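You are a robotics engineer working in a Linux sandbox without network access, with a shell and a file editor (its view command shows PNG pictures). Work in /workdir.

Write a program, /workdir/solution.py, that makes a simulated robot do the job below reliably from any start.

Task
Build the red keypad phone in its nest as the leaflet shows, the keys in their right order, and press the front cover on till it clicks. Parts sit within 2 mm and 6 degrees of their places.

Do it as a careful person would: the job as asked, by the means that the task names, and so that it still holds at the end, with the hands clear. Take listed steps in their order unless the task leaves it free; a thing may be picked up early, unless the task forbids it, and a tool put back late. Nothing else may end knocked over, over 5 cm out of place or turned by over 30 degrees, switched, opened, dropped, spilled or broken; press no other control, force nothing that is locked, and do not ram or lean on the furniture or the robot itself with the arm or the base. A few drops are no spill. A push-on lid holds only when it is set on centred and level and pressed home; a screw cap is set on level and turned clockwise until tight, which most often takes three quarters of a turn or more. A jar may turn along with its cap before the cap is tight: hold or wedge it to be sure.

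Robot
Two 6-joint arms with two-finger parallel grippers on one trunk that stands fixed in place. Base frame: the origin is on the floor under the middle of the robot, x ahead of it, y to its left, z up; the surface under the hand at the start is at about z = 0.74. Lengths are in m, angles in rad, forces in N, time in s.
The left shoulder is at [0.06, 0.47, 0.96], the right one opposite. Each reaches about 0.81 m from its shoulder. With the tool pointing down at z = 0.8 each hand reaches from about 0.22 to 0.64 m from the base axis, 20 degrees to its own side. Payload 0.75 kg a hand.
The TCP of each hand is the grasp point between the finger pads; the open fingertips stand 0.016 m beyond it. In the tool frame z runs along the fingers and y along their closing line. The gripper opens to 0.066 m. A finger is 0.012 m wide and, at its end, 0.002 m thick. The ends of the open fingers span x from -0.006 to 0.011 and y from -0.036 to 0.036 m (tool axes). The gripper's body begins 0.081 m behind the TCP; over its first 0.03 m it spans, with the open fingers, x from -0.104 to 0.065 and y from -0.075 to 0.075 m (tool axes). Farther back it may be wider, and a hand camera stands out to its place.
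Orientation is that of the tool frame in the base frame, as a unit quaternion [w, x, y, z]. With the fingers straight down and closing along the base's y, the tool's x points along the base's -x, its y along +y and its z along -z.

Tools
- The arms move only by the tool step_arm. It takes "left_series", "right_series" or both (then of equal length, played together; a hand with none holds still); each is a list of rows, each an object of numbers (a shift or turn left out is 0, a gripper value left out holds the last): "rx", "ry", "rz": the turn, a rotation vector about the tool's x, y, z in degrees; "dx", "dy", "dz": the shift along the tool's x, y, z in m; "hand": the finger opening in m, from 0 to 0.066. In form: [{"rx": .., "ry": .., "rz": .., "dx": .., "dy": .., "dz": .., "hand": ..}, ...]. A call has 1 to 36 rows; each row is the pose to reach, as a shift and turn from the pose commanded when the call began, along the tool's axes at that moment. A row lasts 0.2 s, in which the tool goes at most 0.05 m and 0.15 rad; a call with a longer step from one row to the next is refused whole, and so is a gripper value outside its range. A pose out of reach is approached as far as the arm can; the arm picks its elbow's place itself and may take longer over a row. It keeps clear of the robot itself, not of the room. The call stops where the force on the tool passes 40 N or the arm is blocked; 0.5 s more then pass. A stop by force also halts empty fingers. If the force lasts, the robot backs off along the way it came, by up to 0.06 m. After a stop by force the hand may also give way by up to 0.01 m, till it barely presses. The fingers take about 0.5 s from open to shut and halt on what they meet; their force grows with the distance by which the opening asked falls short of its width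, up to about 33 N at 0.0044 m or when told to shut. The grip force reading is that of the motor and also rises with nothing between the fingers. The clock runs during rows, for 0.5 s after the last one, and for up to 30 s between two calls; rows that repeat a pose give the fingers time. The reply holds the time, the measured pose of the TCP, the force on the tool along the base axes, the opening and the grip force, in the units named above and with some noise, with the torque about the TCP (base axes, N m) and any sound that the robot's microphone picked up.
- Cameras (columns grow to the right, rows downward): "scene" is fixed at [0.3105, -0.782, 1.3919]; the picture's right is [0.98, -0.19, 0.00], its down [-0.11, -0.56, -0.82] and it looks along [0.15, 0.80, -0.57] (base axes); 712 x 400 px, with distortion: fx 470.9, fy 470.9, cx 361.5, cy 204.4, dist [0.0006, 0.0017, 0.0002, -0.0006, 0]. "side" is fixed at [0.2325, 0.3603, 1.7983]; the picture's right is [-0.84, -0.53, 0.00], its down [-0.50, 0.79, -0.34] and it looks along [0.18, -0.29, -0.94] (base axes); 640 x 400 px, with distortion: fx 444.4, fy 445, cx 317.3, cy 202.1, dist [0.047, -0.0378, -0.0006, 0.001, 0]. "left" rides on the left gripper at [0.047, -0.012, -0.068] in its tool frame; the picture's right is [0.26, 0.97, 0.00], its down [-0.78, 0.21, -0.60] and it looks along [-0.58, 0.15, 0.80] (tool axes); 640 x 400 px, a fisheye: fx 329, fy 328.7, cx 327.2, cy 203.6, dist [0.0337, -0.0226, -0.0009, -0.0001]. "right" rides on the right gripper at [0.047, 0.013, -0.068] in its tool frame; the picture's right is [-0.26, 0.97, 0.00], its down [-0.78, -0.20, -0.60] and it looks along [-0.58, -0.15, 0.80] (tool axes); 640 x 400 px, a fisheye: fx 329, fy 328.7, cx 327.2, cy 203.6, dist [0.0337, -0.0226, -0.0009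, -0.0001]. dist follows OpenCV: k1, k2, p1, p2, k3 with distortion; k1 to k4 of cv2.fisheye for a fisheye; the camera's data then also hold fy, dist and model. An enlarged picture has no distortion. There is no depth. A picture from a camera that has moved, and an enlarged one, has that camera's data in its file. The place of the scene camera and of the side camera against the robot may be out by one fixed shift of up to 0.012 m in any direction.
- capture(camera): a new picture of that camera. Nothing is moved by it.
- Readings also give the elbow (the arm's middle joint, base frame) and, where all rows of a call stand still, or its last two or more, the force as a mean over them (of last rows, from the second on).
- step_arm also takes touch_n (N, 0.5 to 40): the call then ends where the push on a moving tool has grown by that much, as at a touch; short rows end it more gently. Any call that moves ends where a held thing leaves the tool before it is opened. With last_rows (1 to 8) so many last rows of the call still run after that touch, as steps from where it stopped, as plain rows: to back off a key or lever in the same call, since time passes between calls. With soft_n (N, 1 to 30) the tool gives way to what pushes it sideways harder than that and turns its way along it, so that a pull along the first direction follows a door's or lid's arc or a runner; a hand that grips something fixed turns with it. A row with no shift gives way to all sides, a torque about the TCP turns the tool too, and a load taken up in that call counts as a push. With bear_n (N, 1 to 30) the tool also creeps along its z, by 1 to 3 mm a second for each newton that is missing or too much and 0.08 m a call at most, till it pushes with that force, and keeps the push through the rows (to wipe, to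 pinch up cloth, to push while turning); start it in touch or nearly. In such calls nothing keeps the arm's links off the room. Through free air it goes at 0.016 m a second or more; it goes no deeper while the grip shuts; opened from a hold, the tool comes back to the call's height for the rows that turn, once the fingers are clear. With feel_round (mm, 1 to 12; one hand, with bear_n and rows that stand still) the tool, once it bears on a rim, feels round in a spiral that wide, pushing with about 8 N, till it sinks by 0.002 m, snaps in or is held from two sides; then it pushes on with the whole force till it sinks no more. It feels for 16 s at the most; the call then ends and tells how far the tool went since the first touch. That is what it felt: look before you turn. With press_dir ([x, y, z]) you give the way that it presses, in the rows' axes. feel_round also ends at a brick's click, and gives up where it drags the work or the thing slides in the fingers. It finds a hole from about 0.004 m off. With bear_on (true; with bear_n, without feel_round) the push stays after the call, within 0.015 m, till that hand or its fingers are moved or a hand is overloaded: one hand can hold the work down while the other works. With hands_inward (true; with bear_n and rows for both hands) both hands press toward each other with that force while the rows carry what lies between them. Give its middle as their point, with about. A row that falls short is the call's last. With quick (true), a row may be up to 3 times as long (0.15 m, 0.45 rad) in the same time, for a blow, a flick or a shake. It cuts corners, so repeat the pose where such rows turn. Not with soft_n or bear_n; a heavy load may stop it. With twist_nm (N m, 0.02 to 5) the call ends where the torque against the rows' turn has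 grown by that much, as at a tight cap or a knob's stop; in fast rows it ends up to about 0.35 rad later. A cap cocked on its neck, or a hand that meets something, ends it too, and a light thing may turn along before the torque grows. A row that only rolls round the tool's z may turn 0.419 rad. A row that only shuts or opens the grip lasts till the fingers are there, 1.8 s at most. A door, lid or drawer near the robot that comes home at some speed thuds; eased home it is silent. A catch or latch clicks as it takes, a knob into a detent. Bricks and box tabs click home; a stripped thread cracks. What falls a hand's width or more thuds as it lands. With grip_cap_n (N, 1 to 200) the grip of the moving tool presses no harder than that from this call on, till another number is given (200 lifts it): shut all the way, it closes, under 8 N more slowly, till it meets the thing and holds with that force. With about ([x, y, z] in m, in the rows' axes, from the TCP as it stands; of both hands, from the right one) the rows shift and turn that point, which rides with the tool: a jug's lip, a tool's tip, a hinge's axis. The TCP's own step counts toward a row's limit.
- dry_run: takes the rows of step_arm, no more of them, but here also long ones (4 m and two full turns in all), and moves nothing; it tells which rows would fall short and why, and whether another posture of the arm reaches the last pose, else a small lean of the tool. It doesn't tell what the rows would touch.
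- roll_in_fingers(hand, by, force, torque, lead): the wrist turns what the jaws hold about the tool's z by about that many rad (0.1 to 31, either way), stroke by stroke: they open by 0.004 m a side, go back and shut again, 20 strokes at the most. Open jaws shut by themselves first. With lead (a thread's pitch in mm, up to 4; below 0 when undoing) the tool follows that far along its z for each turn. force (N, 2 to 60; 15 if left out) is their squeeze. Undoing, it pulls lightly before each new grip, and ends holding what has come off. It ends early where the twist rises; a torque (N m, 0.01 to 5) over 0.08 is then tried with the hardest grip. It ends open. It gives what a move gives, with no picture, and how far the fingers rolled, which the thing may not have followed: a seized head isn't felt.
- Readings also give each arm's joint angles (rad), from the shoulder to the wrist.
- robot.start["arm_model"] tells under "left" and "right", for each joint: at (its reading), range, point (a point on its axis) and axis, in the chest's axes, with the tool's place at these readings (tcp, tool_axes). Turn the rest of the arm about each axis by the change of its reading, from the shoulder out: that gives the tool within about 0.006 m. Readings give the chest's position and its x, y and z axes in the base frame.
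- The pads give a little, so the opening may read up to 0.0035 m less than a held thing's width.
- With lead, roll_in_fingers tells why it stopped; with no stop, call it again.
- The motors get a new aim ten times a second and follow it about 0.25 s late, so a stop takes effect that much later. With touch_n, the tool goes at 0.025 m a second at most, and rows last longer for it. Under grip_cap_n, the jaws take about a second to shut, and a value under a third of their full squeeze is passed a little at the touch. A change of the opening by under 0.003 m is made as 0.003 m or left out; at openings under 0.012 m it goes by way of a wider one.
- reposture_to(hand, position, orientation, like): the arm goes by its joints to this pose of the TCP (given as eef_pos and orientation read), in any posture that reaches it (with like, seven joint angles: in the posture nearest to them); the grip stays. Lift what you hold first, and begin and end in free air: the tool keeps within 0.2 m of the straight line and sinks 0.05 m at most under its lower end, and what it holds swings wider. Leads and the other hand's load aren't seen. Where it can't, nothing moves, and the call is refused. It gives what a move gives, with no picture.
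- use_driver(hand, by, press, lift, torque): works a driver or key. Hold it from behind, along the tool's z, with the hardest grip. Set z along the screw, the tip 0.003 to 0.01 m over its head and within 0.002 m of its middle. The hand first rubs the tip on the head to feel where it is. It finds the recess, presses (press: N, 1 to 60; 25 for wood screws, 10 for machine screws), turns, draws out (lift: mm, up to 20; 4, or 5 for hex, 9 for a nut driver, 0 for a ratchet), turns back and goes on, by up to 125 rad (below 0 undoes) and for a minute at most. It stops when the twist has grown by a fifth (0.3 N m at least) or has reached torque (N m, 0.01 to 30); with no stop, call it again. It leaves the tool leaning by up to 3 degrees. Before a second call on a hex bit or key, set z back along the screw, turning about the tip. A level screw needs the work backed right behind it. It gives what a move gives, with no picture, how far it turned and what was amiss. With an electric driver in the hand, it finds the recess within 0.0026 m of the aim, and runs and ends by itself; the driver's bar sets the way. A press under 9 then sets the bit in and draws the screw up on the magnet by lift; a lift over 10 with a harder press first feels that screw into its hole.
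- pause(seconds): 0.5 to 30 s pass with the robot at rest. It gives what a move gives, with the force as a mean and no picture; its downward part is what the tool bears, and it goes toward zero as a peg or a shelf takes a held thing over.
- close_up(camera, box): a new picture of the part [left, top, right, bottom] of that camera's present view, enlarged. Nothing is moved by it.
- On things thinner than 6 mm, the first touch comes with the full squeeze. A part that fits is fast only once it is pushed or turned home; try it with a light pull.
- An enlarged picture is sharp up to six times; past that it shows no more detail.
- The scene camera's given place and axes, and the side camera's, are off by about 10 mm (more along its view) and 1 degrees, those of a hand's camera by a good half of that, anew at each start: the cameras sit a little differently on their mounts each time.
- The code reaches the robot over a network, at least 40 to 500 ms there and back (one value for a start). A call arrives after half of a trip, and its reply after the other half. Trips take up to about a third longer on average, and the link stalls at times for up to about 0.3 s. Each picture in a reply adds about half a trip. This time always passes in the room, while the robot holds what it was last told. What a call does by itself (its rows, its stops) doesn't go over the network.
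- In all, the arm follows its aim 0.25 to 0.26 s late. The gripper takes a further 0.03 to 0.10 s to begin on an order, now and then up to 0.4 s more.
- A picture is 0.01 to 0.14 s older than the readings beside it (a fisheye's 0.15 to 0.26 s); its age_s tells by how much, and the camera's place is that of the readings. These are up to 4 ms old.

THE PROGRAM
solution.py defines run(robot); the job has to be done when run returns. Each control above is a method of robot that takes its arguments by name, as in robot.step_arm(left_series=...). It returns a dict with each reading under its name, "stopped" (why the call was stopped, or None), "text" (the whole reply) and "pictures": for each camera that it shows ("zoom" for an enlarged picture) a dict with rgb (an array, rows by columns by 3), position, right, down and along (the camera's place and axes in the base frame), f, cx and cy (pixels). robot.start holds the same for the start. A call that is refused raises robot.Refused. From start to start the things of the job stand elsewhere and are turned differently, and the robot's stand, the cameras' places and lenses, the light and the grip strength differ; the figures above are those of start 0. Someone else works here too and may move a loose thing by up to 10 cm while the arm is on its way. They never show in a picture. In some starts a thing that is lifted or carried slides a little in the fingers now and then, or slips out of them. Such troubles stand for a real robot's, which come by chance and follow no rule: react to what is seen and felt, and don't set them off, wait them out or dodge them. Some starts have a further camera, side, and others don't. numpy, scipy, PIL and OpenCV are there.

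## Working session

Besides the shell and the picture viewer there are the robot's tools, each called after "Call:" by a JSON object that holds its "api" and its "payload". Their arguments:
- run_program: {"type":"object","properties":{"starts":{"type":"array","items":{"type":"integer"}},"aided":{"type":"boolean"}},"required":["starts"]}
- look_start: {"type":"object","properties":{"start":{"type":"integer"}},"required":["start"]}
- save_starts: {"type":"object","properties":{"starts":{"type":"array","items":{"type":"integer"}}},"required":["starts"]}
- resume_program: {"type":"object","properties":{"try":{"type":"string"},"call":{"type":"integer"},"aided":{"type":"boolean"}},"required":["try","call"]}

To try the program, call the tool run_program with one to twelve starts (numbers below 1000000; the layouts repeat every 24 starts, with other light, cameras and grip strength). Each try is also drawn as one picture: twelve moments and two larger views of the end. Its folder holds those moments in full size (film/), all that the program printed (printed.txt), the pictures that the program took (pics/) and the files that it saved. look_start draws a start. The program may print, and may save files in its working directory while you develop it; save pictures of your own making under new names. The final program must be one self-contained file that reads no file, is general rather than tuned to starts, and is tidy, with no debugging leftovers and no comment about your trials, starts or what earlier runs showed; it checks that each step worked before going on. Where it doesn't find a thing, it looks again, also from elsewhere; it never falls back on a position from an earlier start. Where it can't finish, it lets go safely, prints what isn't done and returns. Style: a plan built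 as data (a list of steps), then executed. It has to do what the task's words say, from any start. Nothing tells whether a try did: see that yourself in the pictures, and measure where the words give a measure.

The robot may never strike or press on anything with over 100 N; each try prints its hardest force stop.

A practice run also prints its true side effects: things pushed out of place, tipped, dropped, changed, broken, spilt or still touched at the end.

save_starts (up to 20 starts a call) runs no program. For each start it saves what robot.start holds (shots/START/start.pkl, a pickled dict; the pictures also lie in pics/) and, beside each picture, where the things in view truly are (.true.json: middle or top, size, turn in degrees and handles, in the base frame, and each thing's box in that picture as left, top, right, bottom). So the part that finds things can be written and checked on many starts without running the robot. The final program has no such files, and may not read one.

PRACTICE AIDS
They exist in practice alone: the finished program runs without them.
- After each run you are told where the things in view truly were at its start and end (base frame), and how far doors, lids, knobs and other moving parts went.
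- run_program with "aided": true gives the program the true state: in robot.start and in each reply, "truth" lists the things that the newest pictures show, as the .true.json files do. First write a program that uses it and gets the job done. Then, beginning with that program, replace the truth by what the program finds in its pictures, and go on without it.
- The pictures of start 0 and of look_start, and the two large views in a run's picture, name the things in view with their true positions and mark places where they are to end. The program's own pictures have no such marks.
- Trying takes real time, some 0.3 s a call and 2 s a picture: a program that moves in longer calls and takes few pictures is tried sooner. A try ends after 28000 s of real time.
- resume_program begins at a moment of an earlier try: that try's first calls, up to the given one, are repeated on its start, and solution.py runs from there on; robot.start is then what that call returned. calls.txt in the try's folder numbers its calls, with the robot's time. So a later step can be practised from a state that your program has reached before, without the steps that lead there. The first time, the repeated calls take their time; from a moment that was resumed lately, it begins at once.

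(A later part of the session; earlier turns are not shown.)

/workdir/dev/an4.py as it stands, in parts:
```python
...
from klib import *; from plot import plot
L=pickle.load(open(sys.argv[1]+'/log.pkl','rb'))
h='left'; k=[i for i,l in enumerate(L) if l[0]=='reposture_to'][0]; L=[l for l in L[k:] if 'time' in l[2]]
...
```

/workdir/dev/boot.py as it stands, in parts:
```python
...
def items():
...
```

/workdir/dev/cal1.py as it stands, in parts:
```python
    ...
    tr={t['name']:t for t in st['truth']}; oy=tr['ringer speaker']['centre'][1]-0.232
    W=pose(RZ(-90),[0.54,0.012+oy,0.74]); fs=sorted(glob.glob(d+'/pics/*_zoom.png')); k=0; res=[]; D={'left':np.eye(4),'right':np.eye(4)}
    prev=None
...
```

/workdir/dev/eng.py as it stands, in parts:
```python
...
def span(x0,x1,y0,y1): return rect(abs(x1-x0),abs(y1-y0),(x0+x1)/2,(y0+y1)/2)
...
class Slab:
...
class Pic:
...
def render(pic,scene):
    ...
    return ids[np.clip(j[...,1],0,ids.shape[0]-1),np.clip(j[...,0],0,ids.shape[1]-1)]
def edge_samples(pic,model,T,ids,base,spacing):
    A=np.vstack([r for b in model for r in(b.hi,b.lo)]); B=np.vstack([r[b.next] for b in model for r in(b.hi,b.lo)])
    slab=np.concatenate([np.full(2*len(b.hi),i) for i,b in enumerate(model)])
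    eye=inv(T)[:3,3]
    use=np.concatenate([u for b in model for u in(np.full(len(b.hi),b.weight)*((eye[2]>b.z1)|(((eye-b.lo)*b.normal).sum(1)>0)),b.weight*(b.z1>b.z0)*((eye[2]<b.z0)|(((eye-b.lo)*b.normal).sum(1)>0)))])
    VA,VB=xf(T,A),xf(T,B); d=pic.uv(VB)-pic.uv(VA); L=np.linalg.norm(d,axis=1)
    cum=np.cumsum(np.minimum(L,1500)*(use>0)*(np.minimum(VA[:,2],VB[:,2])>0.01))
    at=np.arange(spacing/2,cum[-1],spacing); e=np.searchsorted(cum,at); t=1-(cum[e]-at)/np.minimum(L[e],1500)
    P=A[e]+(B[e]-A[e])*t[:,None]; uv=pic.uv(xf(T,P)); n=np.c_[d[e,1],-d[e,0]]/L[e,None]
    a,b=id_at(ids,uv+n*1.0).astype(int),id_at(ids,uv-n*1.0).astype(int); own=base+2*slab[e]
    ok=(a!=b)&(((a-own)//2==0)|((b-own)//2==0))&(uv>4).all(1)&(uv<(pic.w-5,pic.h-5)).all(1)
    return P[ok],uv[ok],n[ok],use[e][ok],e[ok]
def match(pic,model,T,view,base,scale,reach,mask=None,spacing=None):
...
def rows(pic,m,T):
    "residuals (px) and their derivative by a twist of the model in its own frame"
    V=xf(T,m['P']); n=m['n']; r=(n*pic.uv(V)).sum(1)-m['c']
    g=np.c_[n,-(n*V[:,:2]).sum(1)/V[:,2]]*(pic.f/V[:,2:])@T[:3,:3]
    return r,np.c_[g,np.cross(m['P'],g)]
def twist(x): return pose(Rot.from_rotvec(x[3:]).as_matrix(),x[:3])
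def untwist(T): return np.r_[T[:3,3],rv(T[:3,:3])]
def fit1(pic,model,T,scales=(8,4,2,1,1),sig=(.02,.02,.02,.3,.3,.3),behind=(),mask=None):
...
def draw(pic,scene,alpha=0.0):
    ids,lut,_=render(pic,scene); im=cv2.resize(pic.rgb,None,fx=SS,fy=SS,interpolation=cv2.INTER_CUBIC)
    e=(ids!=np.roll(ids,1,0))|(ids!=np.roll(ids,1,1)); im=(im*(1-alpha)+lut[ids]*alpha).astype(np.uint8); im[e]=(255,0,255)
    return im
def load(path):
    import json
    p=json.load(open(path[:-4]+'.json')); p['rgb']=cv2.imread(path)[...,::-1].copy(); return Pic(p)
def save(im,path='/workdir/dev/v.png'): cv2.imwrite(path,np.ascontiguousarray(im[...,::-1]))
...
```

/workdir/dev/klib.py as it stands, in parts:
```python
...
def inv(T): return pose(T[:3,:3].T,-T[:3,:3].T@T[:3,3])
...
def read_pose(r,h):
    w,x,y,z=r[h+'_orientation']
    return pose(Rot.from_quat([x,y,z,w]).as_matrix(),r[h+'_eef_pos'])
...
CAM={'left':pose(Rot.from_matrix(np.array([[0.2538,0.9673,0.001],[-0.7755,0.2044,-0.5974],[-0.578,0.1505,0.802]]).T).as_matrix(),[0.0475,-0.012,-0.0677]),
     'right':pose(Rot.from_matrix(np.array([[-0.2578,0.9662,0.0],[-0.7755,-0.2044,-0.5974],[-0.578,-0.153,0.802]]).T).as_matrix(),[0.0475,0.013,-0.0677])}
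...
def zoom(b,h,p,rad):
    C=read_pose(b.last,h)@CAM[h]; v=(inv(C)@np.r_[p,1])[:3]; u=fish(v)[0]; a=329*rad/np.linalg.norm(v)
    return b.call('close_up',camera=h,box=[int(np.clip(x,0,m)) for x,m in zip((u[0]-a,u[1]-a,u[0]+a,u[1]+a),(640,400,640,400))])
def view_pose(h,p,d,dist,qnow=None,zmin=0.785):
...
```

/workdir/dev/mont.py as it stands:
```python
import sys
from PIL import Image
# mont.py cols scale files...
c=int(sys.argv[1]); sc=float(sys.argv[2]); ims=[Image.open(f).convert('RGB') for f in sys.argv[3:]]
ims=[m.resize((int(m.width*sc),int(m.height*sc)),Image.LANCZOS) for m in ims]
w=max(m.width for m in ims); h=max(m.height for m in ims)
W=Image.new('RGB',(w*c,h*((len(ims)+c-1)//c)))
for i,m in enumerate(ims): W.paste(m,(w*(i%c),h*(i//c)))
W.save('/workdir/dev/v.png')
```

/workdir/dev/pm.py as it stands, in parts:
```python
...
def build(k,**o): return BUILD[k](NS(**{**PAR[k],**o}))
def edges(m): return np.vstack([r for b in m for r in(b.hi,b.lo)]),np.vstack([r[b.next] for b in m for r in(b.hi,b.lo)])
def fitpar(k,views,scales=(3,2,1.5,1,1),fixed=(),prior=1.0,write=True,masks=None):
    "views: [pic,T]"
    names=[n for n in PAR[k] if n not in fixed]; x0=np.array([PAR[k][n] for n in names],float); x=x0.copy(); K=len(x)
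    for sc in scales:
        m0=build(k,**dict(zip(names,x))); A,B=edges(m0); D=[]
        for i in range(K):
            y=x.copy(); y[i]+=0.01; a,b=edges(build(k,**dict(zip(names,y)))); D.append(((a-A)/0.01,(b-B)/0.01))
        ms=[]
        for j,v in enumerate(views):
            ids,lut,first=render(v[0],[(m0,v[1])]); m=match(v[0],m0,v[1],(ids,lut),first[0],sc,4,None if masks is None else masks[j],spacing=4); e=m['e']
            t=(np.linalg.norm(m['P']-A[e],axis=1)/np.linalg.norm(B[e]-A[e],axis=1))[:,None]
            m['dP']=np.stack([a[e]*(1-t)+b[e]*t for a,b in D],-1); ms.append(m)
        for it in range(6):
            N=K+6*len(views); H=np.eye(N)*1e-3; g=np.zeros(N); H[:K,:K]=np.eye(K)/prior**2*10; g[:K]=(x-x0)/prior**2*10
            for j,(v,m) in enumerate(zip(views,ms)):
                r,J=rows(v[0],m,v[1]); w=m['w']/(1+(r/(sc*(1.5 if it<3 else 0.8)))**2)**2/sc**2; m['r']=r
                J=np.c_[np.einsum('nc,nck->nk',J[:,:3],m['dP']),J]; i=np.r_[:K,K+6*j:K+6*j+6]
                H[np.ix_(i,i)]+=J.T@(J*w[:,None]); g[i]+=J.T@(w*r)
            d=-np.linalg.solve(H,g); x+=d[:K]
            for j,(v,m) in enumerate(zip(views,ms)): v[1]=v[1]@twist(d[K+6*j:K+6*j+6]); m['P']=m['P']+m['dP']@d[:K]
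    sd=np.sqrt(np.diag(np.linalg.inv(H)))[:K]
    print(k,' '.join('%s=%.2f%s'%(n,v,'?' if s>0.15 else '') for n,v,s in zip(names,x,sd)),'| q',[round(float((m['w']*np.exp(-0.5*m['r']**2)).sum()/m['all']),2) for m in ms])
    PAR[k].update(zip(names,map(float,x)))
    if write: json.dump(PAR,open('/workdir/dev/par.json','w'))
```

View /workdir/dev/v0.png

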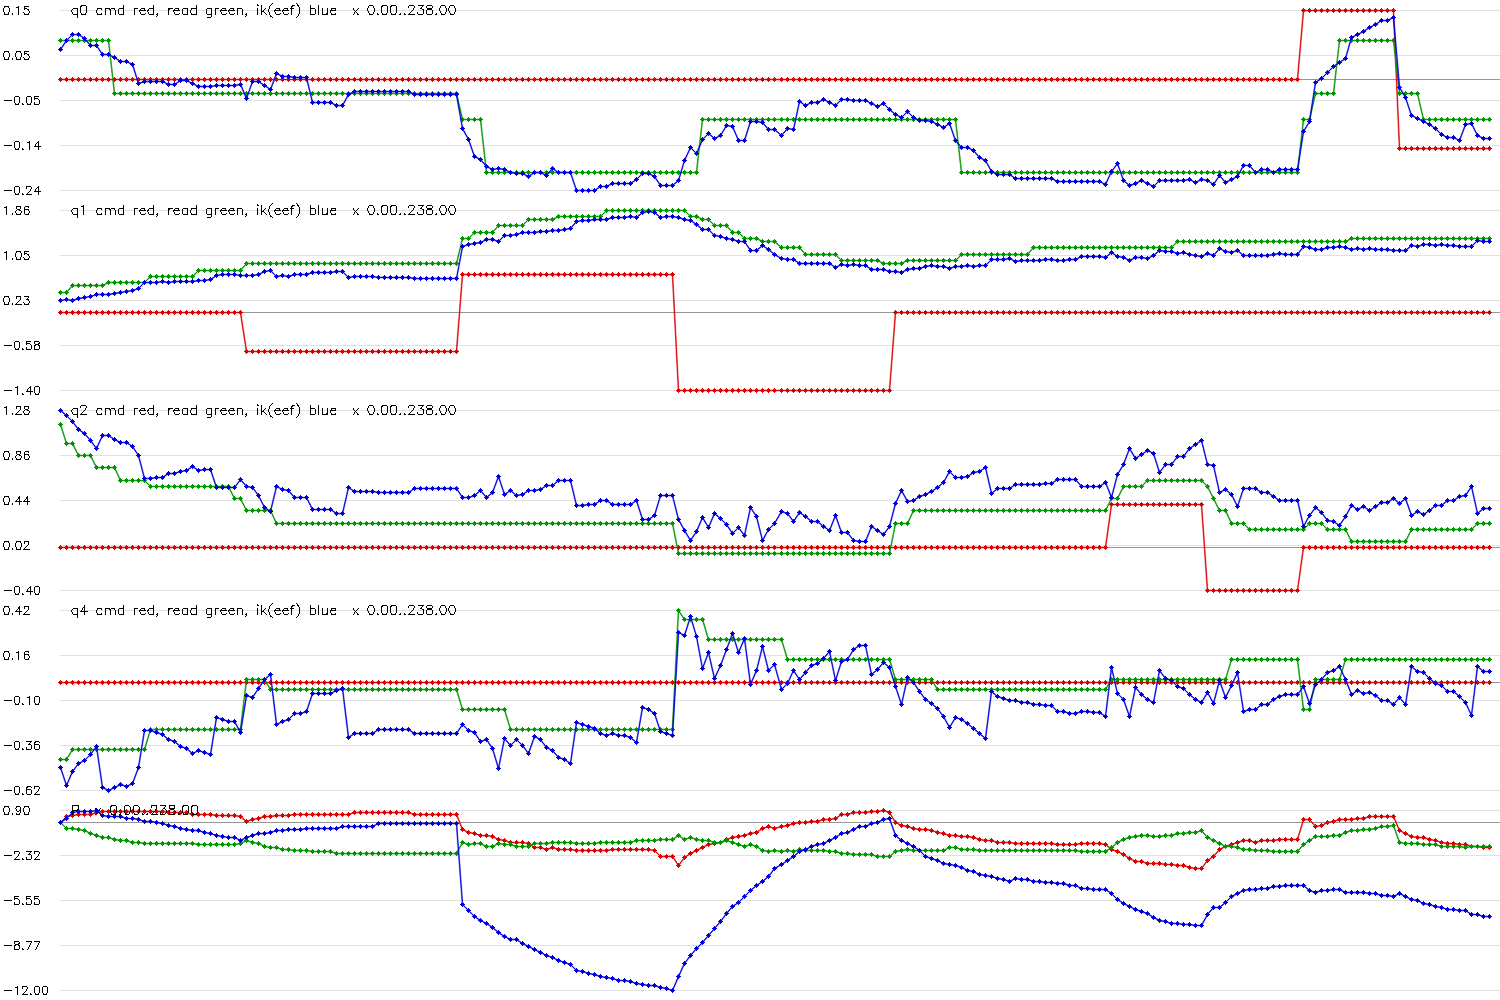

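View /workdir/dev/v1.png

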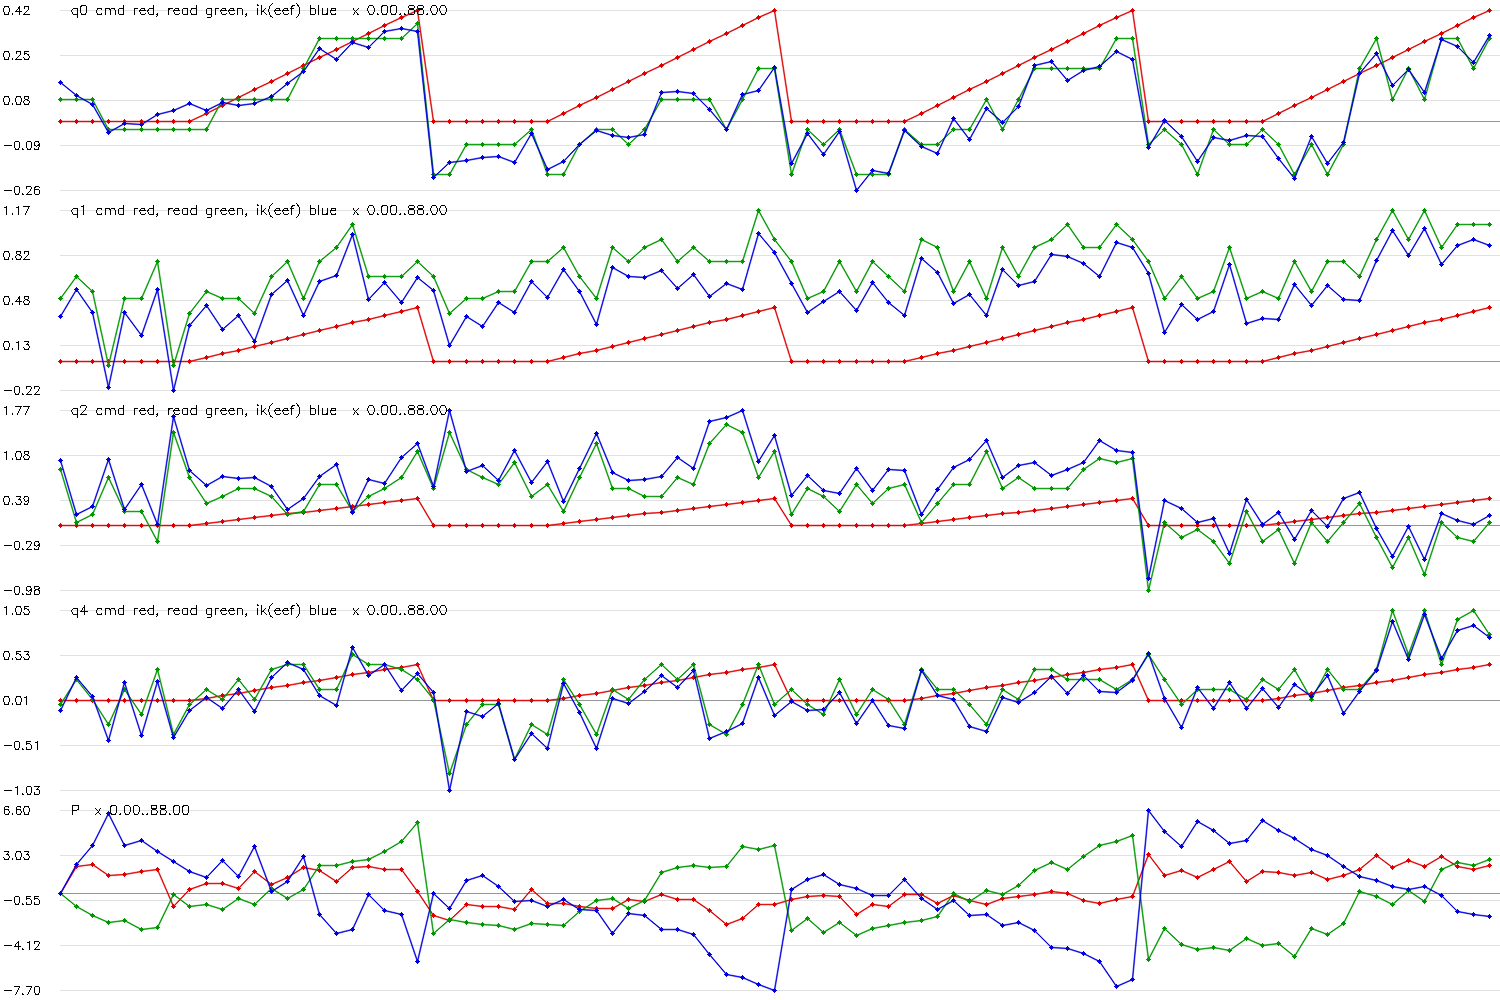

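View /workdir/dev/v2.png

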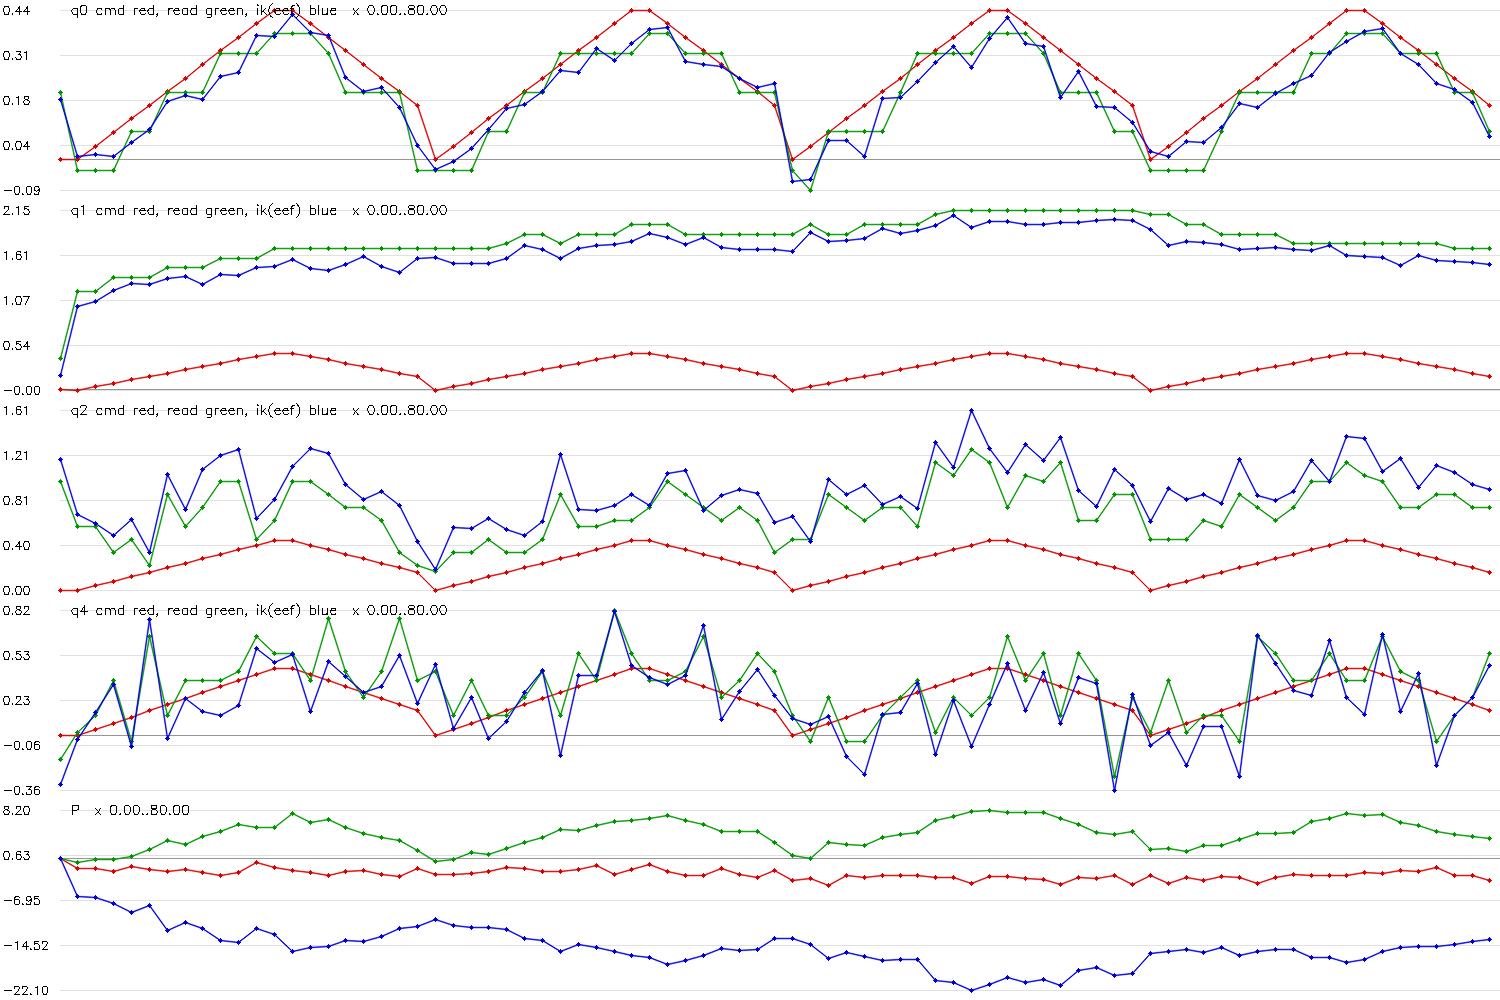

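```bash
cd /workdir
cd runs/010_start0/pics; python3 /workdir/dev/mont.py 3 0.9 005_zoom.png 007_zoom.png 009_zoom.png 031_zoom.png 036_zoom.png 041_zoom.png
```

```text
(no output)
```

View /workdir/dev/v.png

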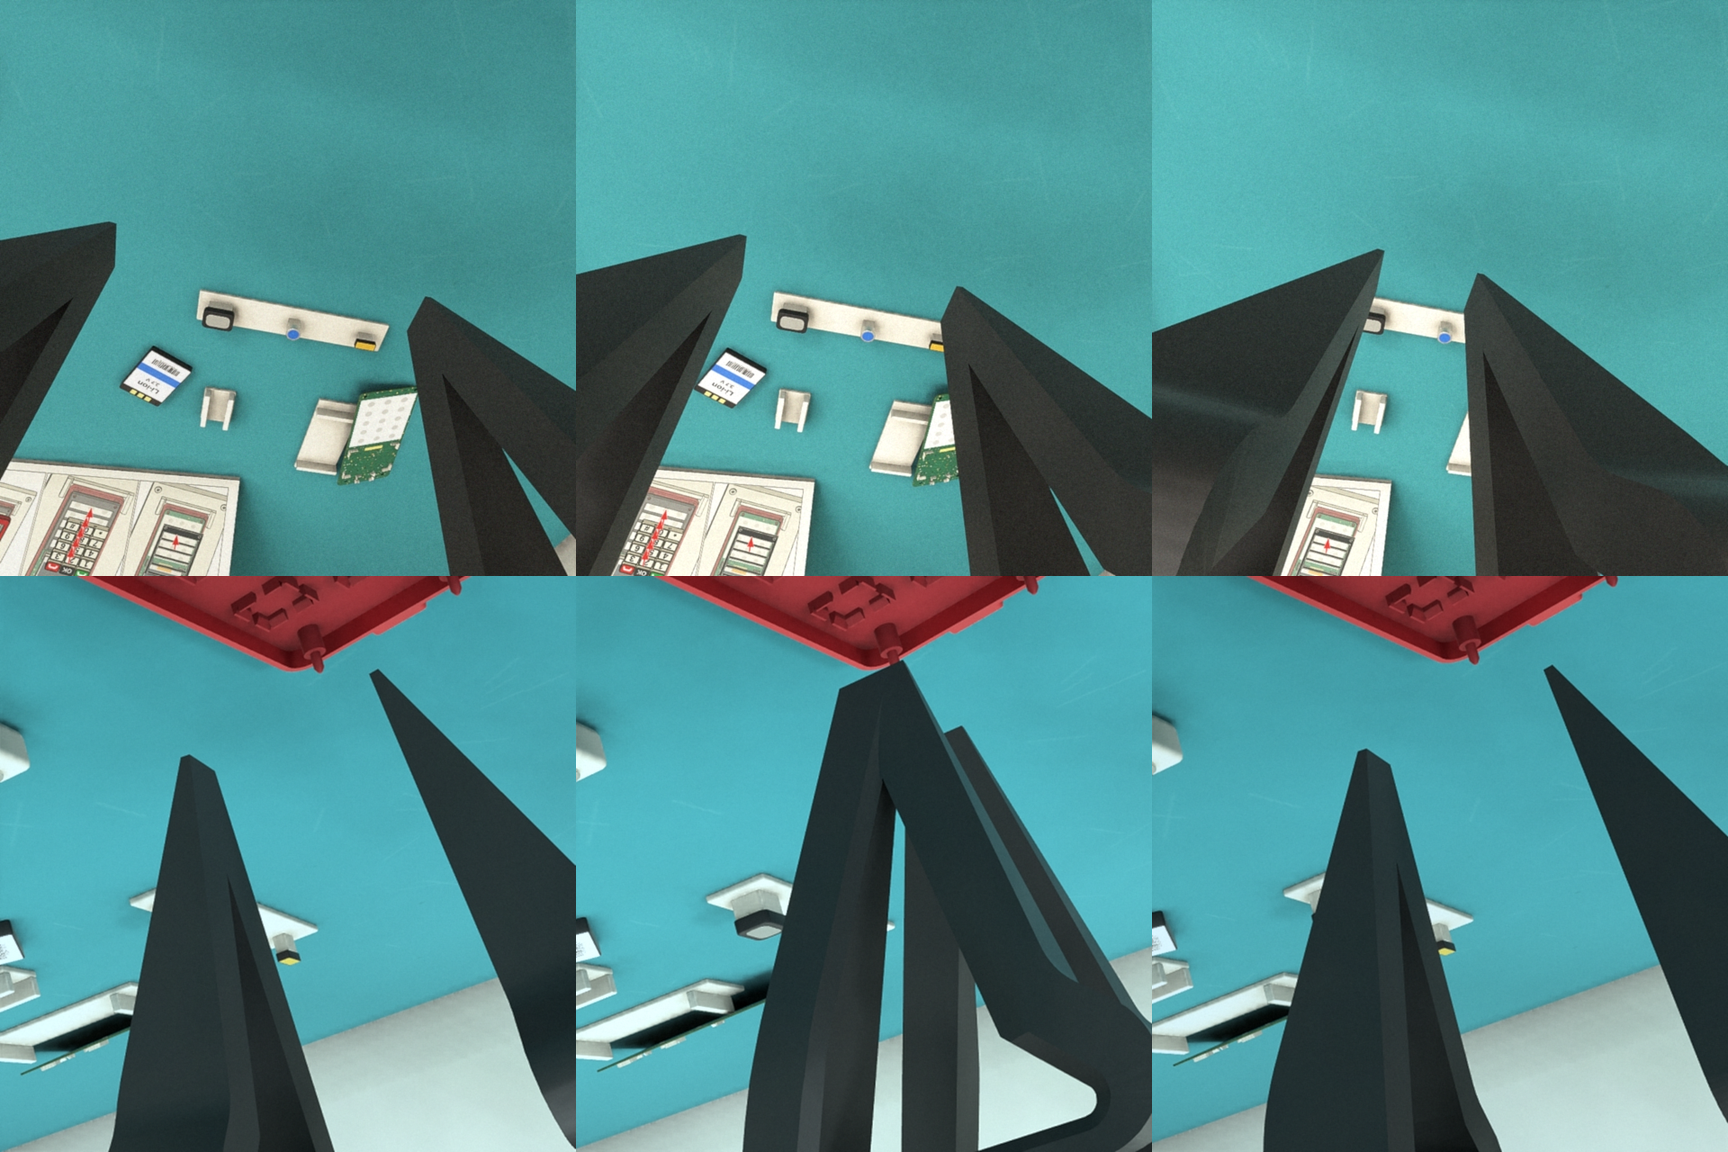

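```bash
cd /workdir; cat > dev/t.py <<'E'
import json,glob,numpy as np,pickle
S={'red back shell':'shell','white battery':'bat','ringer speaker':'spk','vibration motor':'mot','earpiece':'ear','keypad board':'board','key frame':'frame','small display':'disp','red front cover':'cover','call key row':'call','key row one to three':'123','key row four to six':'456','key row seven to nine':'789','star key row':'star'}
ALL={}
for n in range(40):
    D=ALL.setdefault(n%24,{})
    for f in glob.glob('shots/%d/pics/*.true.json'%n):
        for t in json.load(open(f))['things']:
            if t['name'] in S:
                k=S[t['name']]
                if k in D and np.abs(np.array(D[k]['centre'])-t['centre']).max()>0.003: print('differs',n,k,D[k]['centre'],t['centre'])
                D.setdefault(k,t)
pickle.dump(ALL,open('dev/layouts.pkl','wb'))
def ax(t):
    w,l,h=np.array(t['size'])*1e3; a=np.radians(t['tilt']); H=(t['foot_top_z'][1]-t['foot_top_z'][0])*1e3
    ph=np.radians(np.arange(0,91,5)); e=np.sin(a)*(w*np.cos(ph)+l*np.sin(ph))+h*abs(np.cos(a))-H
    ok=np.degrees(ph[np.abs(e)<1.2]); return '%d-%d'%(ok.min(),ok.max()) if len(ok) else '?'
for k in('shell','bat','board','disp','frame','cover','ear','spk','mot'):
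    print(k,' | '.join('%d:%d,%d,%d y%d%s'%(n,*np.round(np.array(D[k]['centre'])*[100,100,1e3]-[0,0,740]),D[k]['yaw'],' t%d(%s)'%(D[k]['tilt'],ax(D[k])) if D[k]['tilt'] else '') for n,D in ALL.items() if k in D and (k not in('ear','spk','mot') or D[k]['tilt'] or abs(D[k]['yaw']+90)>3)))
print('rows tilted',[(n,k,D[k]['tilt']) for n,D in ALL.items() for k in('call','123','456','789','star') if k in D and D[k]['tilt']])
R=np.array([D[k]['centre']+[D[k]['yaw']] for n,D in ALL.items() for k in('call','123','456','789','star') if k in D]); print(R.min(0),R.max(0),(R[:,2]>0.7535).sum())
E
python3 dev/t.py
```

```text
shell 0:37,9,6 y10 | 1:55,14,6 y-89 | 2:35,22,6 y-13 | 3:39,16,6 y104 | 4:60,20,6 y12 | 5:29,19,6 y-33 | 6:41,14,6 y-20 | 7:36,8,6 y-57 | 8:38,14,6 y-131 | 9:33,3,6 y7 | 10:40,15,6 y-47 | 11:57,20,6 y-87 | 12:34,1,6 y118 | 13:36,6,6 y-26 | 14:41,11,6 y115 | 15:48,16,6 y-99 | 16:37,11,6 y-167 | 17:34,23,6 y161 | 18:34,25,6 y-139 | 19:38,-9,6 y-125 | 20:40,20,6 y-156 | 21:34,6,6 y108 | 22:39,16,6 y156 | 23:39,13,6 y-43
bat 0:56,24,3 y-117 | 1:66,22,3 y-66 | 2:55,15,3 y-126 | 3:65,26,3 y-79 | 4:58,32,8 y-101 t19(0-0) | 5:63,30,3 y-107 | 6:55,18,3 y-120 | 7:57,14,3 y-94 | 8:66,17,3 y-126 | 9:50,16,3 y-89 | 10:62,13,3 y-87 | 11:62,28,9 y-91 t14(10-90) | 12:63,18,3 y-95 | 13:58,28,14 y-91 | 14:64,20,3 y-79 | 15:64,27,3 y-94 | 16:54,18,3 y-105 | 17:62,22,3 y-130 | 18:47,13,3 y-120 | 19:62,16,3 y-81 | 20:56,18,3 y-93 | 21:46,15,3 y-104 | 22:65,24,3 y-91 | 23:59,14,3 y-72
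board 0:59,43,8 y-82 t15(0-0) | 1:60,34,12 y-84 | 2:70,32,7 y-83 t5(55-80) | 3:66,35,10 y-113 t8(40-90) | 4:66,41,9 y-72 t8(35-90) | 5:61,48,9 y-123 t7(35-90) | 6:59,39,7 y-120 t6(25-40) | 7:59,30,9 y-96 t17(0-0) | 8:67,33,9 y-79 t7(40-90) | 9:57,38,7 y-60 t13(0-0) | 10:62,30,9 y-99 t13(10-10) | 11:58,36,10 y-79 t14(10-10) | 12:62,38,1 y-88 | 13:59,41,12 y-86 t21(5-5) | 14:59,32,12 y-65 t13(25-25) | 15:59,37,9 y-82 t14(10-10) | 16:68,32,8 y-58 t15(0-0) | 17:58,44,3 y-120 t2(20-90) | 18:59,31,11 y-110 t13(20-20) | 19:66,36,10 y-89 t8(40-90) | 20:68,35,8 y-113 t6(55-80) | 21:54,39,1 y-96 | 22:58,31,10 y-87 t19(0-0) | 23:56,39,1 y-95
disp 0:63,-4,13 y-75 | 1:66,-8,9 y-66 t23(90-90) | 2:63,-7,11 y-91 t25(0-80) | 3:62,-11,9 y-99 t19(0-85) | 4:61,-3,8 y-90 t21(90-90) | 5:61,2,8 y-71 t22(90-90) | 6:64,-10,13 y-91 | 7:63,-10,13 y-101 | 8:63,-11,9 y-56 t17(14-65) | 9:66,-8,9 y-111 t25(90-90) | 10:61,-8,8 y-75 t17(0-80) | 11:62,-4,11 y-81 t28(80-85) | 12:61,-10,7 y-83 t20(90-90) | 13:62,-2,10 y-99 t20(5-70) | 14:61,-9,8 y-93 t22(90-90) | 15:64,-10,12 y-79 t26(5-70) | 16:64,-7,10 y-74 t19(10-70) | 17:64,-4,13 y-96 | 18:64,-10,13 y-107 | 19:61,-8,10 y-106 t27(90-90) | 20:63,-9,13 y-85 | 21:63,-8,13 y-117 | 22:61,-8,8 y-85 t20(90-90) | 23:63,-9,13 y-75
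frame 0:44,-4,1 y-70 | 1:52,-8,12 y-102 | 2:54,-11,10 y-92 t20(0-0) | 3:49,-10,10 y-70 t16(10-90) | 4:47,-2,7 y-83 t10(10-90) | 5:41,3,1 y-121 | 6:57,-7,11 y-91 t22(0-0) | 7:48,-9,8 y-96 t12(14-90) | 8:52,-8,12 y-100 | 9:42,-7,1 y-66 | 10:42,-7,1 y-113 | 11:49,-3,10 y-106 t16(10-90) | 12:53,-9,12 y-75 | 13:49,-5,10 y-91 t16(10-90) | 14:50,-9,12 y-94 t15(29-75) | 15:49,-10,10 y-76 t16(10-90) | 16:42,-5,1 y-121 | 17:45,-6,1 y-74 | 18:51,-8,12 y-71 | 19:52,-8,12 y-108 | 20:47,-8,7 y-96 t10(10-90) | 21:53,-11,9 y-92 t19(0-0) | 22:40,-3,1 y-69 | 23:52,-9,12 y-76
cover 0:63,-31,4 y-146 | 1:65,-36,4 y-111 | 2:63,-30,4 y166 | 3:71,-34,4 y-139 | 4:46,-26,4 y50 | 5:60,-20,4 y-38 | 6:63,-35,4 y1 | 7:73,-26,4 y59 | 8:72,-29,4 y82 | 9:70,-30,4 y-61 | 10:66,-27,4 y-72 | 11:52,-32,4 y-115 | 12:54,-31,4 y169 | 13:64,-23,4 y-80 | 14:62,-32,4 y60 | 15:72,-30,4 y70 | 16:44,-36,4 y-44 | 17:62,-32,4 y-72 | 18:68,-33,4 y124 | 19:58,-33,4 y13 | 20:63,-30,4 y2 | 21:73,-26,4 y17 | 22:55,-36,4 y3 | 23:52,-24,4 y-92
ear 8:49,34,10 y-90 t54(0-59) | 10:49,35,4 y90 t163(0-70) | 23:50,34,11 y-61 t61(0-50)
spk 
mot 
rows tilted [(0, 'call', 24), (0, 'star', 25), (1, 'star', 24), (3, '789', 25), (4, '789', 26), (5, '456', 90), (5, '789', 30), (6, 'call', 29), (7, 'call', 4), (9, '456', 180), (9, '789', 23), (9, 'star', 23), (10, 'call', 27), (10, '789', 20), (11, '789', 22), (13, '789', 21), (14, 'call', 21), (14, '789', 21), (15, '456', 27), (15, '789', 24), (18, 'call', 23), (18, '456', 29), (19, 'call', 25), (19, '123', 32), (19, '456', 27), (19, 'star', 27), (20, 'call', 24), (20, '456', 25), (20, '789', 24), (22, '456', 21), (22, '789', 23), (23, 'call', 28), (23, '789', 27)]
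[   0.375   -0.252    0.743 -126.   ] [ 7.09e-01 -3.50e-02  7.54e-01 -5.20e+01] 12
```

```bash
cd /workdir; python3 - <<'E'
s=open('dev/eng.py').read()
s=s.replace("A=np.vstack([r for b in model for r in(b.hi,b.lo)]); B=np.vstack([r[b.next] for b in model for r in(b.hi,b.lo)])\n    slab=np.concatenate([np.full(2*len(b.hi),i)","A=np.vstack([r for b in model for r in(b.hi,b.lo,b.lo)]); B=np.vstack([r for b in model for r in(b.hi[b.next],b.lo[b.next],b.hi)])\n    slab=np.concatenate([np.full(3*len(b.hi),i)")
s=s.replace("(((eye-b.lo)*b.normal).sum(1)>0)))])\n","(((eye-b.lo)*b.normal).sum(1)>0)),b.weight*(b.z1>b.z0)*rim(b,eye))])\n")
s=s.replace("def edge_samples","def rim(b,eye):\n    f=((eye-b.lo)*b.normal).sum(1)>0; g=np.empty_like(f); g[b.next]=f\n    return f!=g\ndef edge_samples")
open('dev/eng.py','w').write(s)
s=open('dev/pm.py').read()
s=s.replace("return np.vstack([r for b in m for r in(b.hi,b.lo)]),np.vstack([r[b.next] for b in m for r in(b.hi,b.lo)])","return np.vstack([r for b in m for r in(b.hi,b.lo,b.lo)]),np.vstack([r for b in m for r in(b.hi[b.next],b.lo[b.next],b.hi)])")
open('dev/pm.py','w').write(s)
E
cat > dev/fing.py <<'E'
import sys; sys.path.insert(0,'/workdir/dev')
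from pm import *
np.set_printoptions(linewidth=200,suppress=True,precision=2)
P0=dict(w=5.5,a0=3,a1=10,t=1.7,b=8,g=0,gi=0)
def finger(p,o):
    p=NS(**p); y=o/2+p.g
    return [Slab('dark',-14,16,span(-p.w-p.a0,p.w+p.a1,s*(y+p.gi),s*(y+p.t+p.b)),top=span(-p.w,p.w,s*y,s*(y+p.t)),shade=0.8) for s in(1,-1)]
d='/workdir/runs/010_start0'; log=pickle.load(open(d+'/log.pkl','rb')); import glob
fs=sorted(glob.glob(d+'/pics/*_zoom.png')); V=[]; k=0
for name,kw,r,cmd in log:
    if name!='close_up': last=r; continue
    pic=load(fs[k]); k+=1; cross=k>12; h='left' if cross else kw['camera']
    if kw['box']==[0,0,640,400]: continue
    V.append(dict(pic=pic,o=last[h+'_opening']*1e3,key=k if cross else h,T=inv(pic.read)@read_pose(last,h),f=fs[k-1][-12:]))
T={}; rng=np.random.default_rng(0)
for v in V:
    if v['key'] in T: continue
    best=[]
    for j in range(40):
        s=0.008 if isinstance(v['key'],int) else 0.003
        U,m,q=fit1(v['pic'],finger(P0,v['o']),twist(np.r_[rng.normal(0,s,3),0,0,0])@v['T'],(20,12,8,4),(.01,.01,.005,.03,.03,.03)); best.append((q*min(1,m['all']/30),U))
    T[v['key']]=max(best,key=lambda b:b[0])[1]
names=list(P0); x=np.array([P0[n] for n in names],float); K=len(x); keys=list(T); x0=x.copy(); T0={v['key']:v['T'] for v in V}
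for sc in(10,8,6,4,3,2,1.5,1,1):
    ms=[]
    for v in V:
        m0=finger(dict(zip(names,x)),v['o']); A,B=edges(m0); U=T[v['key']]
        D=[[(e-e0)/0.01 for e,e0 in zip(edges(finger(dict(zip(names,x+0.01*np.eye(K)[i])),v['o'])),(A,B))] for i in range(K)]
        ids,lut,first=render(v['pic'],[(m0,U)]); m=match(v['pic'],m0,U,(ids,lut),first[0],sc,4,spacing=4); e=m['e']
        m['w']=m['w']*(m['P'][:,2]>-0.0135)
        t=(np.linalg.norm(m['P']-A[e],axis=1)/np.linalg.norm(B[e]-A[e],axis=1))[:,None]
        m['dP']=np.stack([a[e]*(1-t)+b[e]*t for a,b in D],-1); ms.append(m)
    for it in range(6):
        N=K+6*len(keys); H=np.eye(N)*1e-3; g=np.zeros(N); H[:K,:K]=np.eye(K)*0.3; g[:K]=(x-x0)*0.3
        for j,key in enumerate(keys):
            L=np.diag(1/np.array([.01]*3+[.03]*3)**2); i=np.r_[K+6*j:K+6*j+6]; H[np.ix_(i,i)]+=L; g[i]+=L@untwist(inv(T0[key])@T[key])
        for v,m in zip(V,ms):
            j=keys.index(v['key']); r,J=rows(v['pic'],m,T[v['key']]); w=m['w']/(1+(r/(sc*(1.5 if it<3 else 0.8)))**2)**2/sc**2; m['r']=r
            J=np.c_[np.einsum('nc,nck->nk',J[:,:3],m['dP']),J]; i=np.r_[:K,K+6*j:K+6*j+6]
            H[np.ix_(i,i)]+=J.T@(J*w[:,None]); g[i]+=J.T@(w*r)
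        dd=-np.linalg.solve(H,g); x+=dd[:K]
        for j,key in enumerate(keys): T[key]=T[key]@twist(dd[K+6*j:K+6*j+6])
        for m in ms: m['P']=m['P']+m['dP']@dd[:K]
    print(sc,x)
print(names,np.sqrt(np.diag(np.linalg.inv(H)))[:K])
for v,m in zip(V,ms): u=untwist(inv(T0[v['key']])@T[v['key']]); print(v['f'],v['o'],'q %.2f rms %.2f'%((m['w']*np.exp(-0.5*m['r']**2)).sum()/m['all'],np.sqrt((m['w']*m['r']**2).sum()/m['w'].sum())),u[:3]*1e3,np.degrees(u[3:]))
ims=[cv2.resize(draw(v['pic'],[(finger(dict(zip(names,x)),v['o']),T[v['key']])]),(560,560),interpolation=cv2.INTER_AREA) for v in (V[0],V[3],V[4],V[10],V[12],V[13])]
save(np.vstack([np.hstack(ims[:3]),np.hstack(ims[3:])]))
E
export OMP_NUM_THREADS=1 OPENBLAS_NUM_THREADS=1; time python3 dev/fing.py
```

```text
10 [ 4.83  9.63  6.85  1.81 12.99 -0.12  2.68]
8 [ 4.88 10.43  6.76  1.81 12.92 -0.18  3.16]
6 [ 4.92 10.59  6.57  1.68 13.03 -0.19  3.18]
4 [ 4.95 10.75  6.33  1.57 13.23 -0.19  3.14]
3 [ 4.97 10.84  6.06  1.49 13.38 -0.18  3.08]
2 [ 4.98 11.04  5.91  1.47 13.42 -0.18  3.09]
1.5 [ 4.98 11.2   5.78  1.47 13.44 -0.18  3.11]
1 [ 4.98 11.22  5.78  1.44 13.45 -0.18  3.11]
1 [ 4.97 11.3   5.73  1.45 13.45 -0.19  3.13]
['w', 'a0', 'a1', 't', 'b', 'g', 'gi'] [0.01 0.13 0.12 0.03 0.05 0.01 0.02]
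005_zoom.png 65.9 q 0.61 rms 0.29 [-2.18 -2.54 -1.14] [ 0.82 -0.8   0.82]
007_zoom.png 45.0 q 0.50 rms 0.28 [-2.18 -2.54 -1.14] [ 0.82 -0.8   0.82]
009_zoom.png 20.0 q 0.44 rms 0.55 [-2.18 -2.54 -1.14] [ 0.82 -0.8   0.82]
010_zoom.png 20.0 q 0.77 rms 1.01 [-2.18 -2.54 -1.14] [ 0.82 -0.8   0.82]
014_zoom.png 0.0 q 0.03 rms 2.97 [-2.18 -2.54 -1.14] [ 0.82 -0.8   0.82]
016_zoom.png 65.9 q 0.79 rms 0.31 [17.    3.89 -9.95] [ 0.43 -0.26 -0.1 ]
019_zoom.png 45.0 q 0.61 rms 0.29 [17.    3.89 -9.95] [ 0.43 -0.26 -0.1 ]
021_zoom.png 20.0 q 0.44 rms 0.48 [17.    3.89 -9.95] [ 0.43 -0.26 -0.1 ]
022_zoom.png 20.0 q 0.93 rms 0.39 [17.    3.89 -9.95] [ 0.43 -0.26 -0.1 ]
026_zoom.png 0.0 q 0.02 rms 2.50 [17.    3.89 -9.95] [ 0.43 -0.26 -0.1 ]
031_zoom.png 30.099999999999998 q 0.65 rms 0.23 [16.25 14.47  5.56] [0.32 0.88 0.88]
033_zoom.png 30.099999999999998 q 0.61 rms 0.34 [21.82  2.27  6.34] [ 0.63 -0.24  0.73]
036_zoom.png 30.099999999999998 q 0.51 rms 0.28 [17.68 -9.86  6.96] [ 0.27 -0.82  0.88]
038_zoom.png 30.099999999999998 q 0.52 rms 0.21 [  5.25 -19.17   5.82] [ 0.34 -0.99  1.59]
041_zoom.png 30.099999999999998 q 0.63 rms 0.28 [ -8.48 -14.33   5.71] [-0.21 -1.2   0.97]
043_zoom.png 30.099999999999998 q 0.27 rms 0.63 [ -0.82 -10.76   0.84] [-0.4   0.28  0.26]
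real	0m8.801s
user	0m7.601s
sys	0m0.949s
```

View /workdir/dev/v.png

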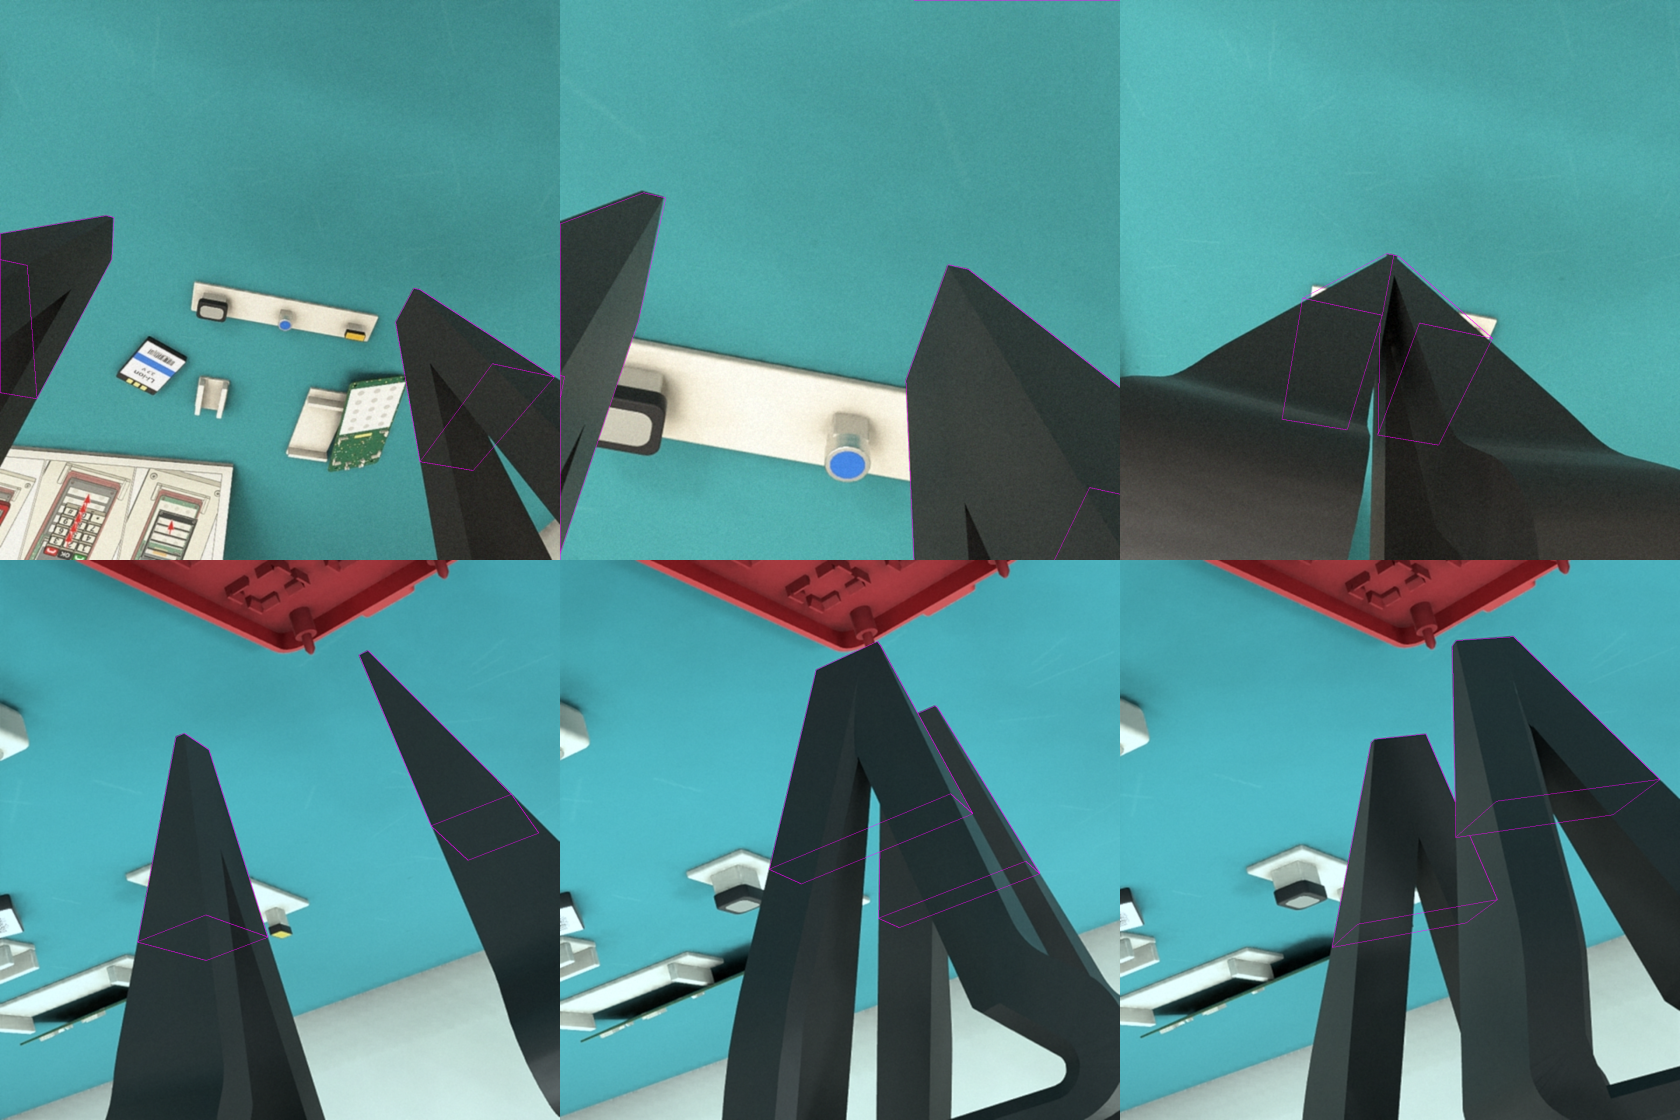

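```bash
cd /workdir; sed -i 's/for v in (V\[0\],V\[3\],V\[4\],V\[10\],V\[12\],V\[13\])/for v in (V[5],V[7],V[8])/; s/save(np.vstack(\[np.hstack(ims\[:3\]),np.hstack(ims\[3:\])\]))/save(np.hstack(ims))/' dev/fing.py; python3 dev/fing.py >/dev/null; python3 - <<'E'
import sys; sys.path.insert(0,'/workdir/dev')
from eng import *
np.set_printoptions(linewidth=200,suppress=True,precision=2)
for n in (0,1,2,7,12,24,25):
    st=pickle.load(open('shots/%d/start.pkl'%n,'rb'))
    for h in('left','right'):
        u=untwist(inv(CAM[h])@inv(read_pose(st,h))@Pic(st['pictures'][h]).read); print(n,h,u[:3]*1e3,np.degrees(u[3:]))
E
```

```text
0 left [ 0.42 -0.05 -0.3 ] [ 0.13  0.02 -0.03]
0 right [ 0.59 -0.63  0.05] [ 0.   -0.11 -0.01]
1 left [-1.29  0.01 -0.44] [-0.03  0.18 -0.07]
1 right [-0.94 -0.12  0.61] [ 0.11 -0.01 -0.08]
2 left [ 0.24 -0.27 -0.67] [ 0.08  0.23 -0.1 ]
2 right [ 0.25 -0.84  0.14] [ 0.21  0.09 -0.07]
7 left [-0.71 -0.53 -0.85] [0.06 0.33 0.  ]
7 right [-1.08 -1.06 -0.13] [ 0.1   0.11 -0.05]
12 left [ 0.32 -0.64 -0.46] [ 0.13  0.07 -0.09]
12 right [ 0.08 -0.98 -0.3 ] [ 0.05 -0.07 -0.05]
24 left [-1.49 -0.41 -0.67] [-0.02  0.14 -0.1 ]
24 right [-1.51 -0.73  0.41] [-0.02 -0.02 -0.03]
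25 left [ 0.15 -1.93 -0.07] [ 0.13  0.21 -0.07]
25 right [ 0.8  -0.31  0.69] [ 0.15 -0.02 -0.07]
```

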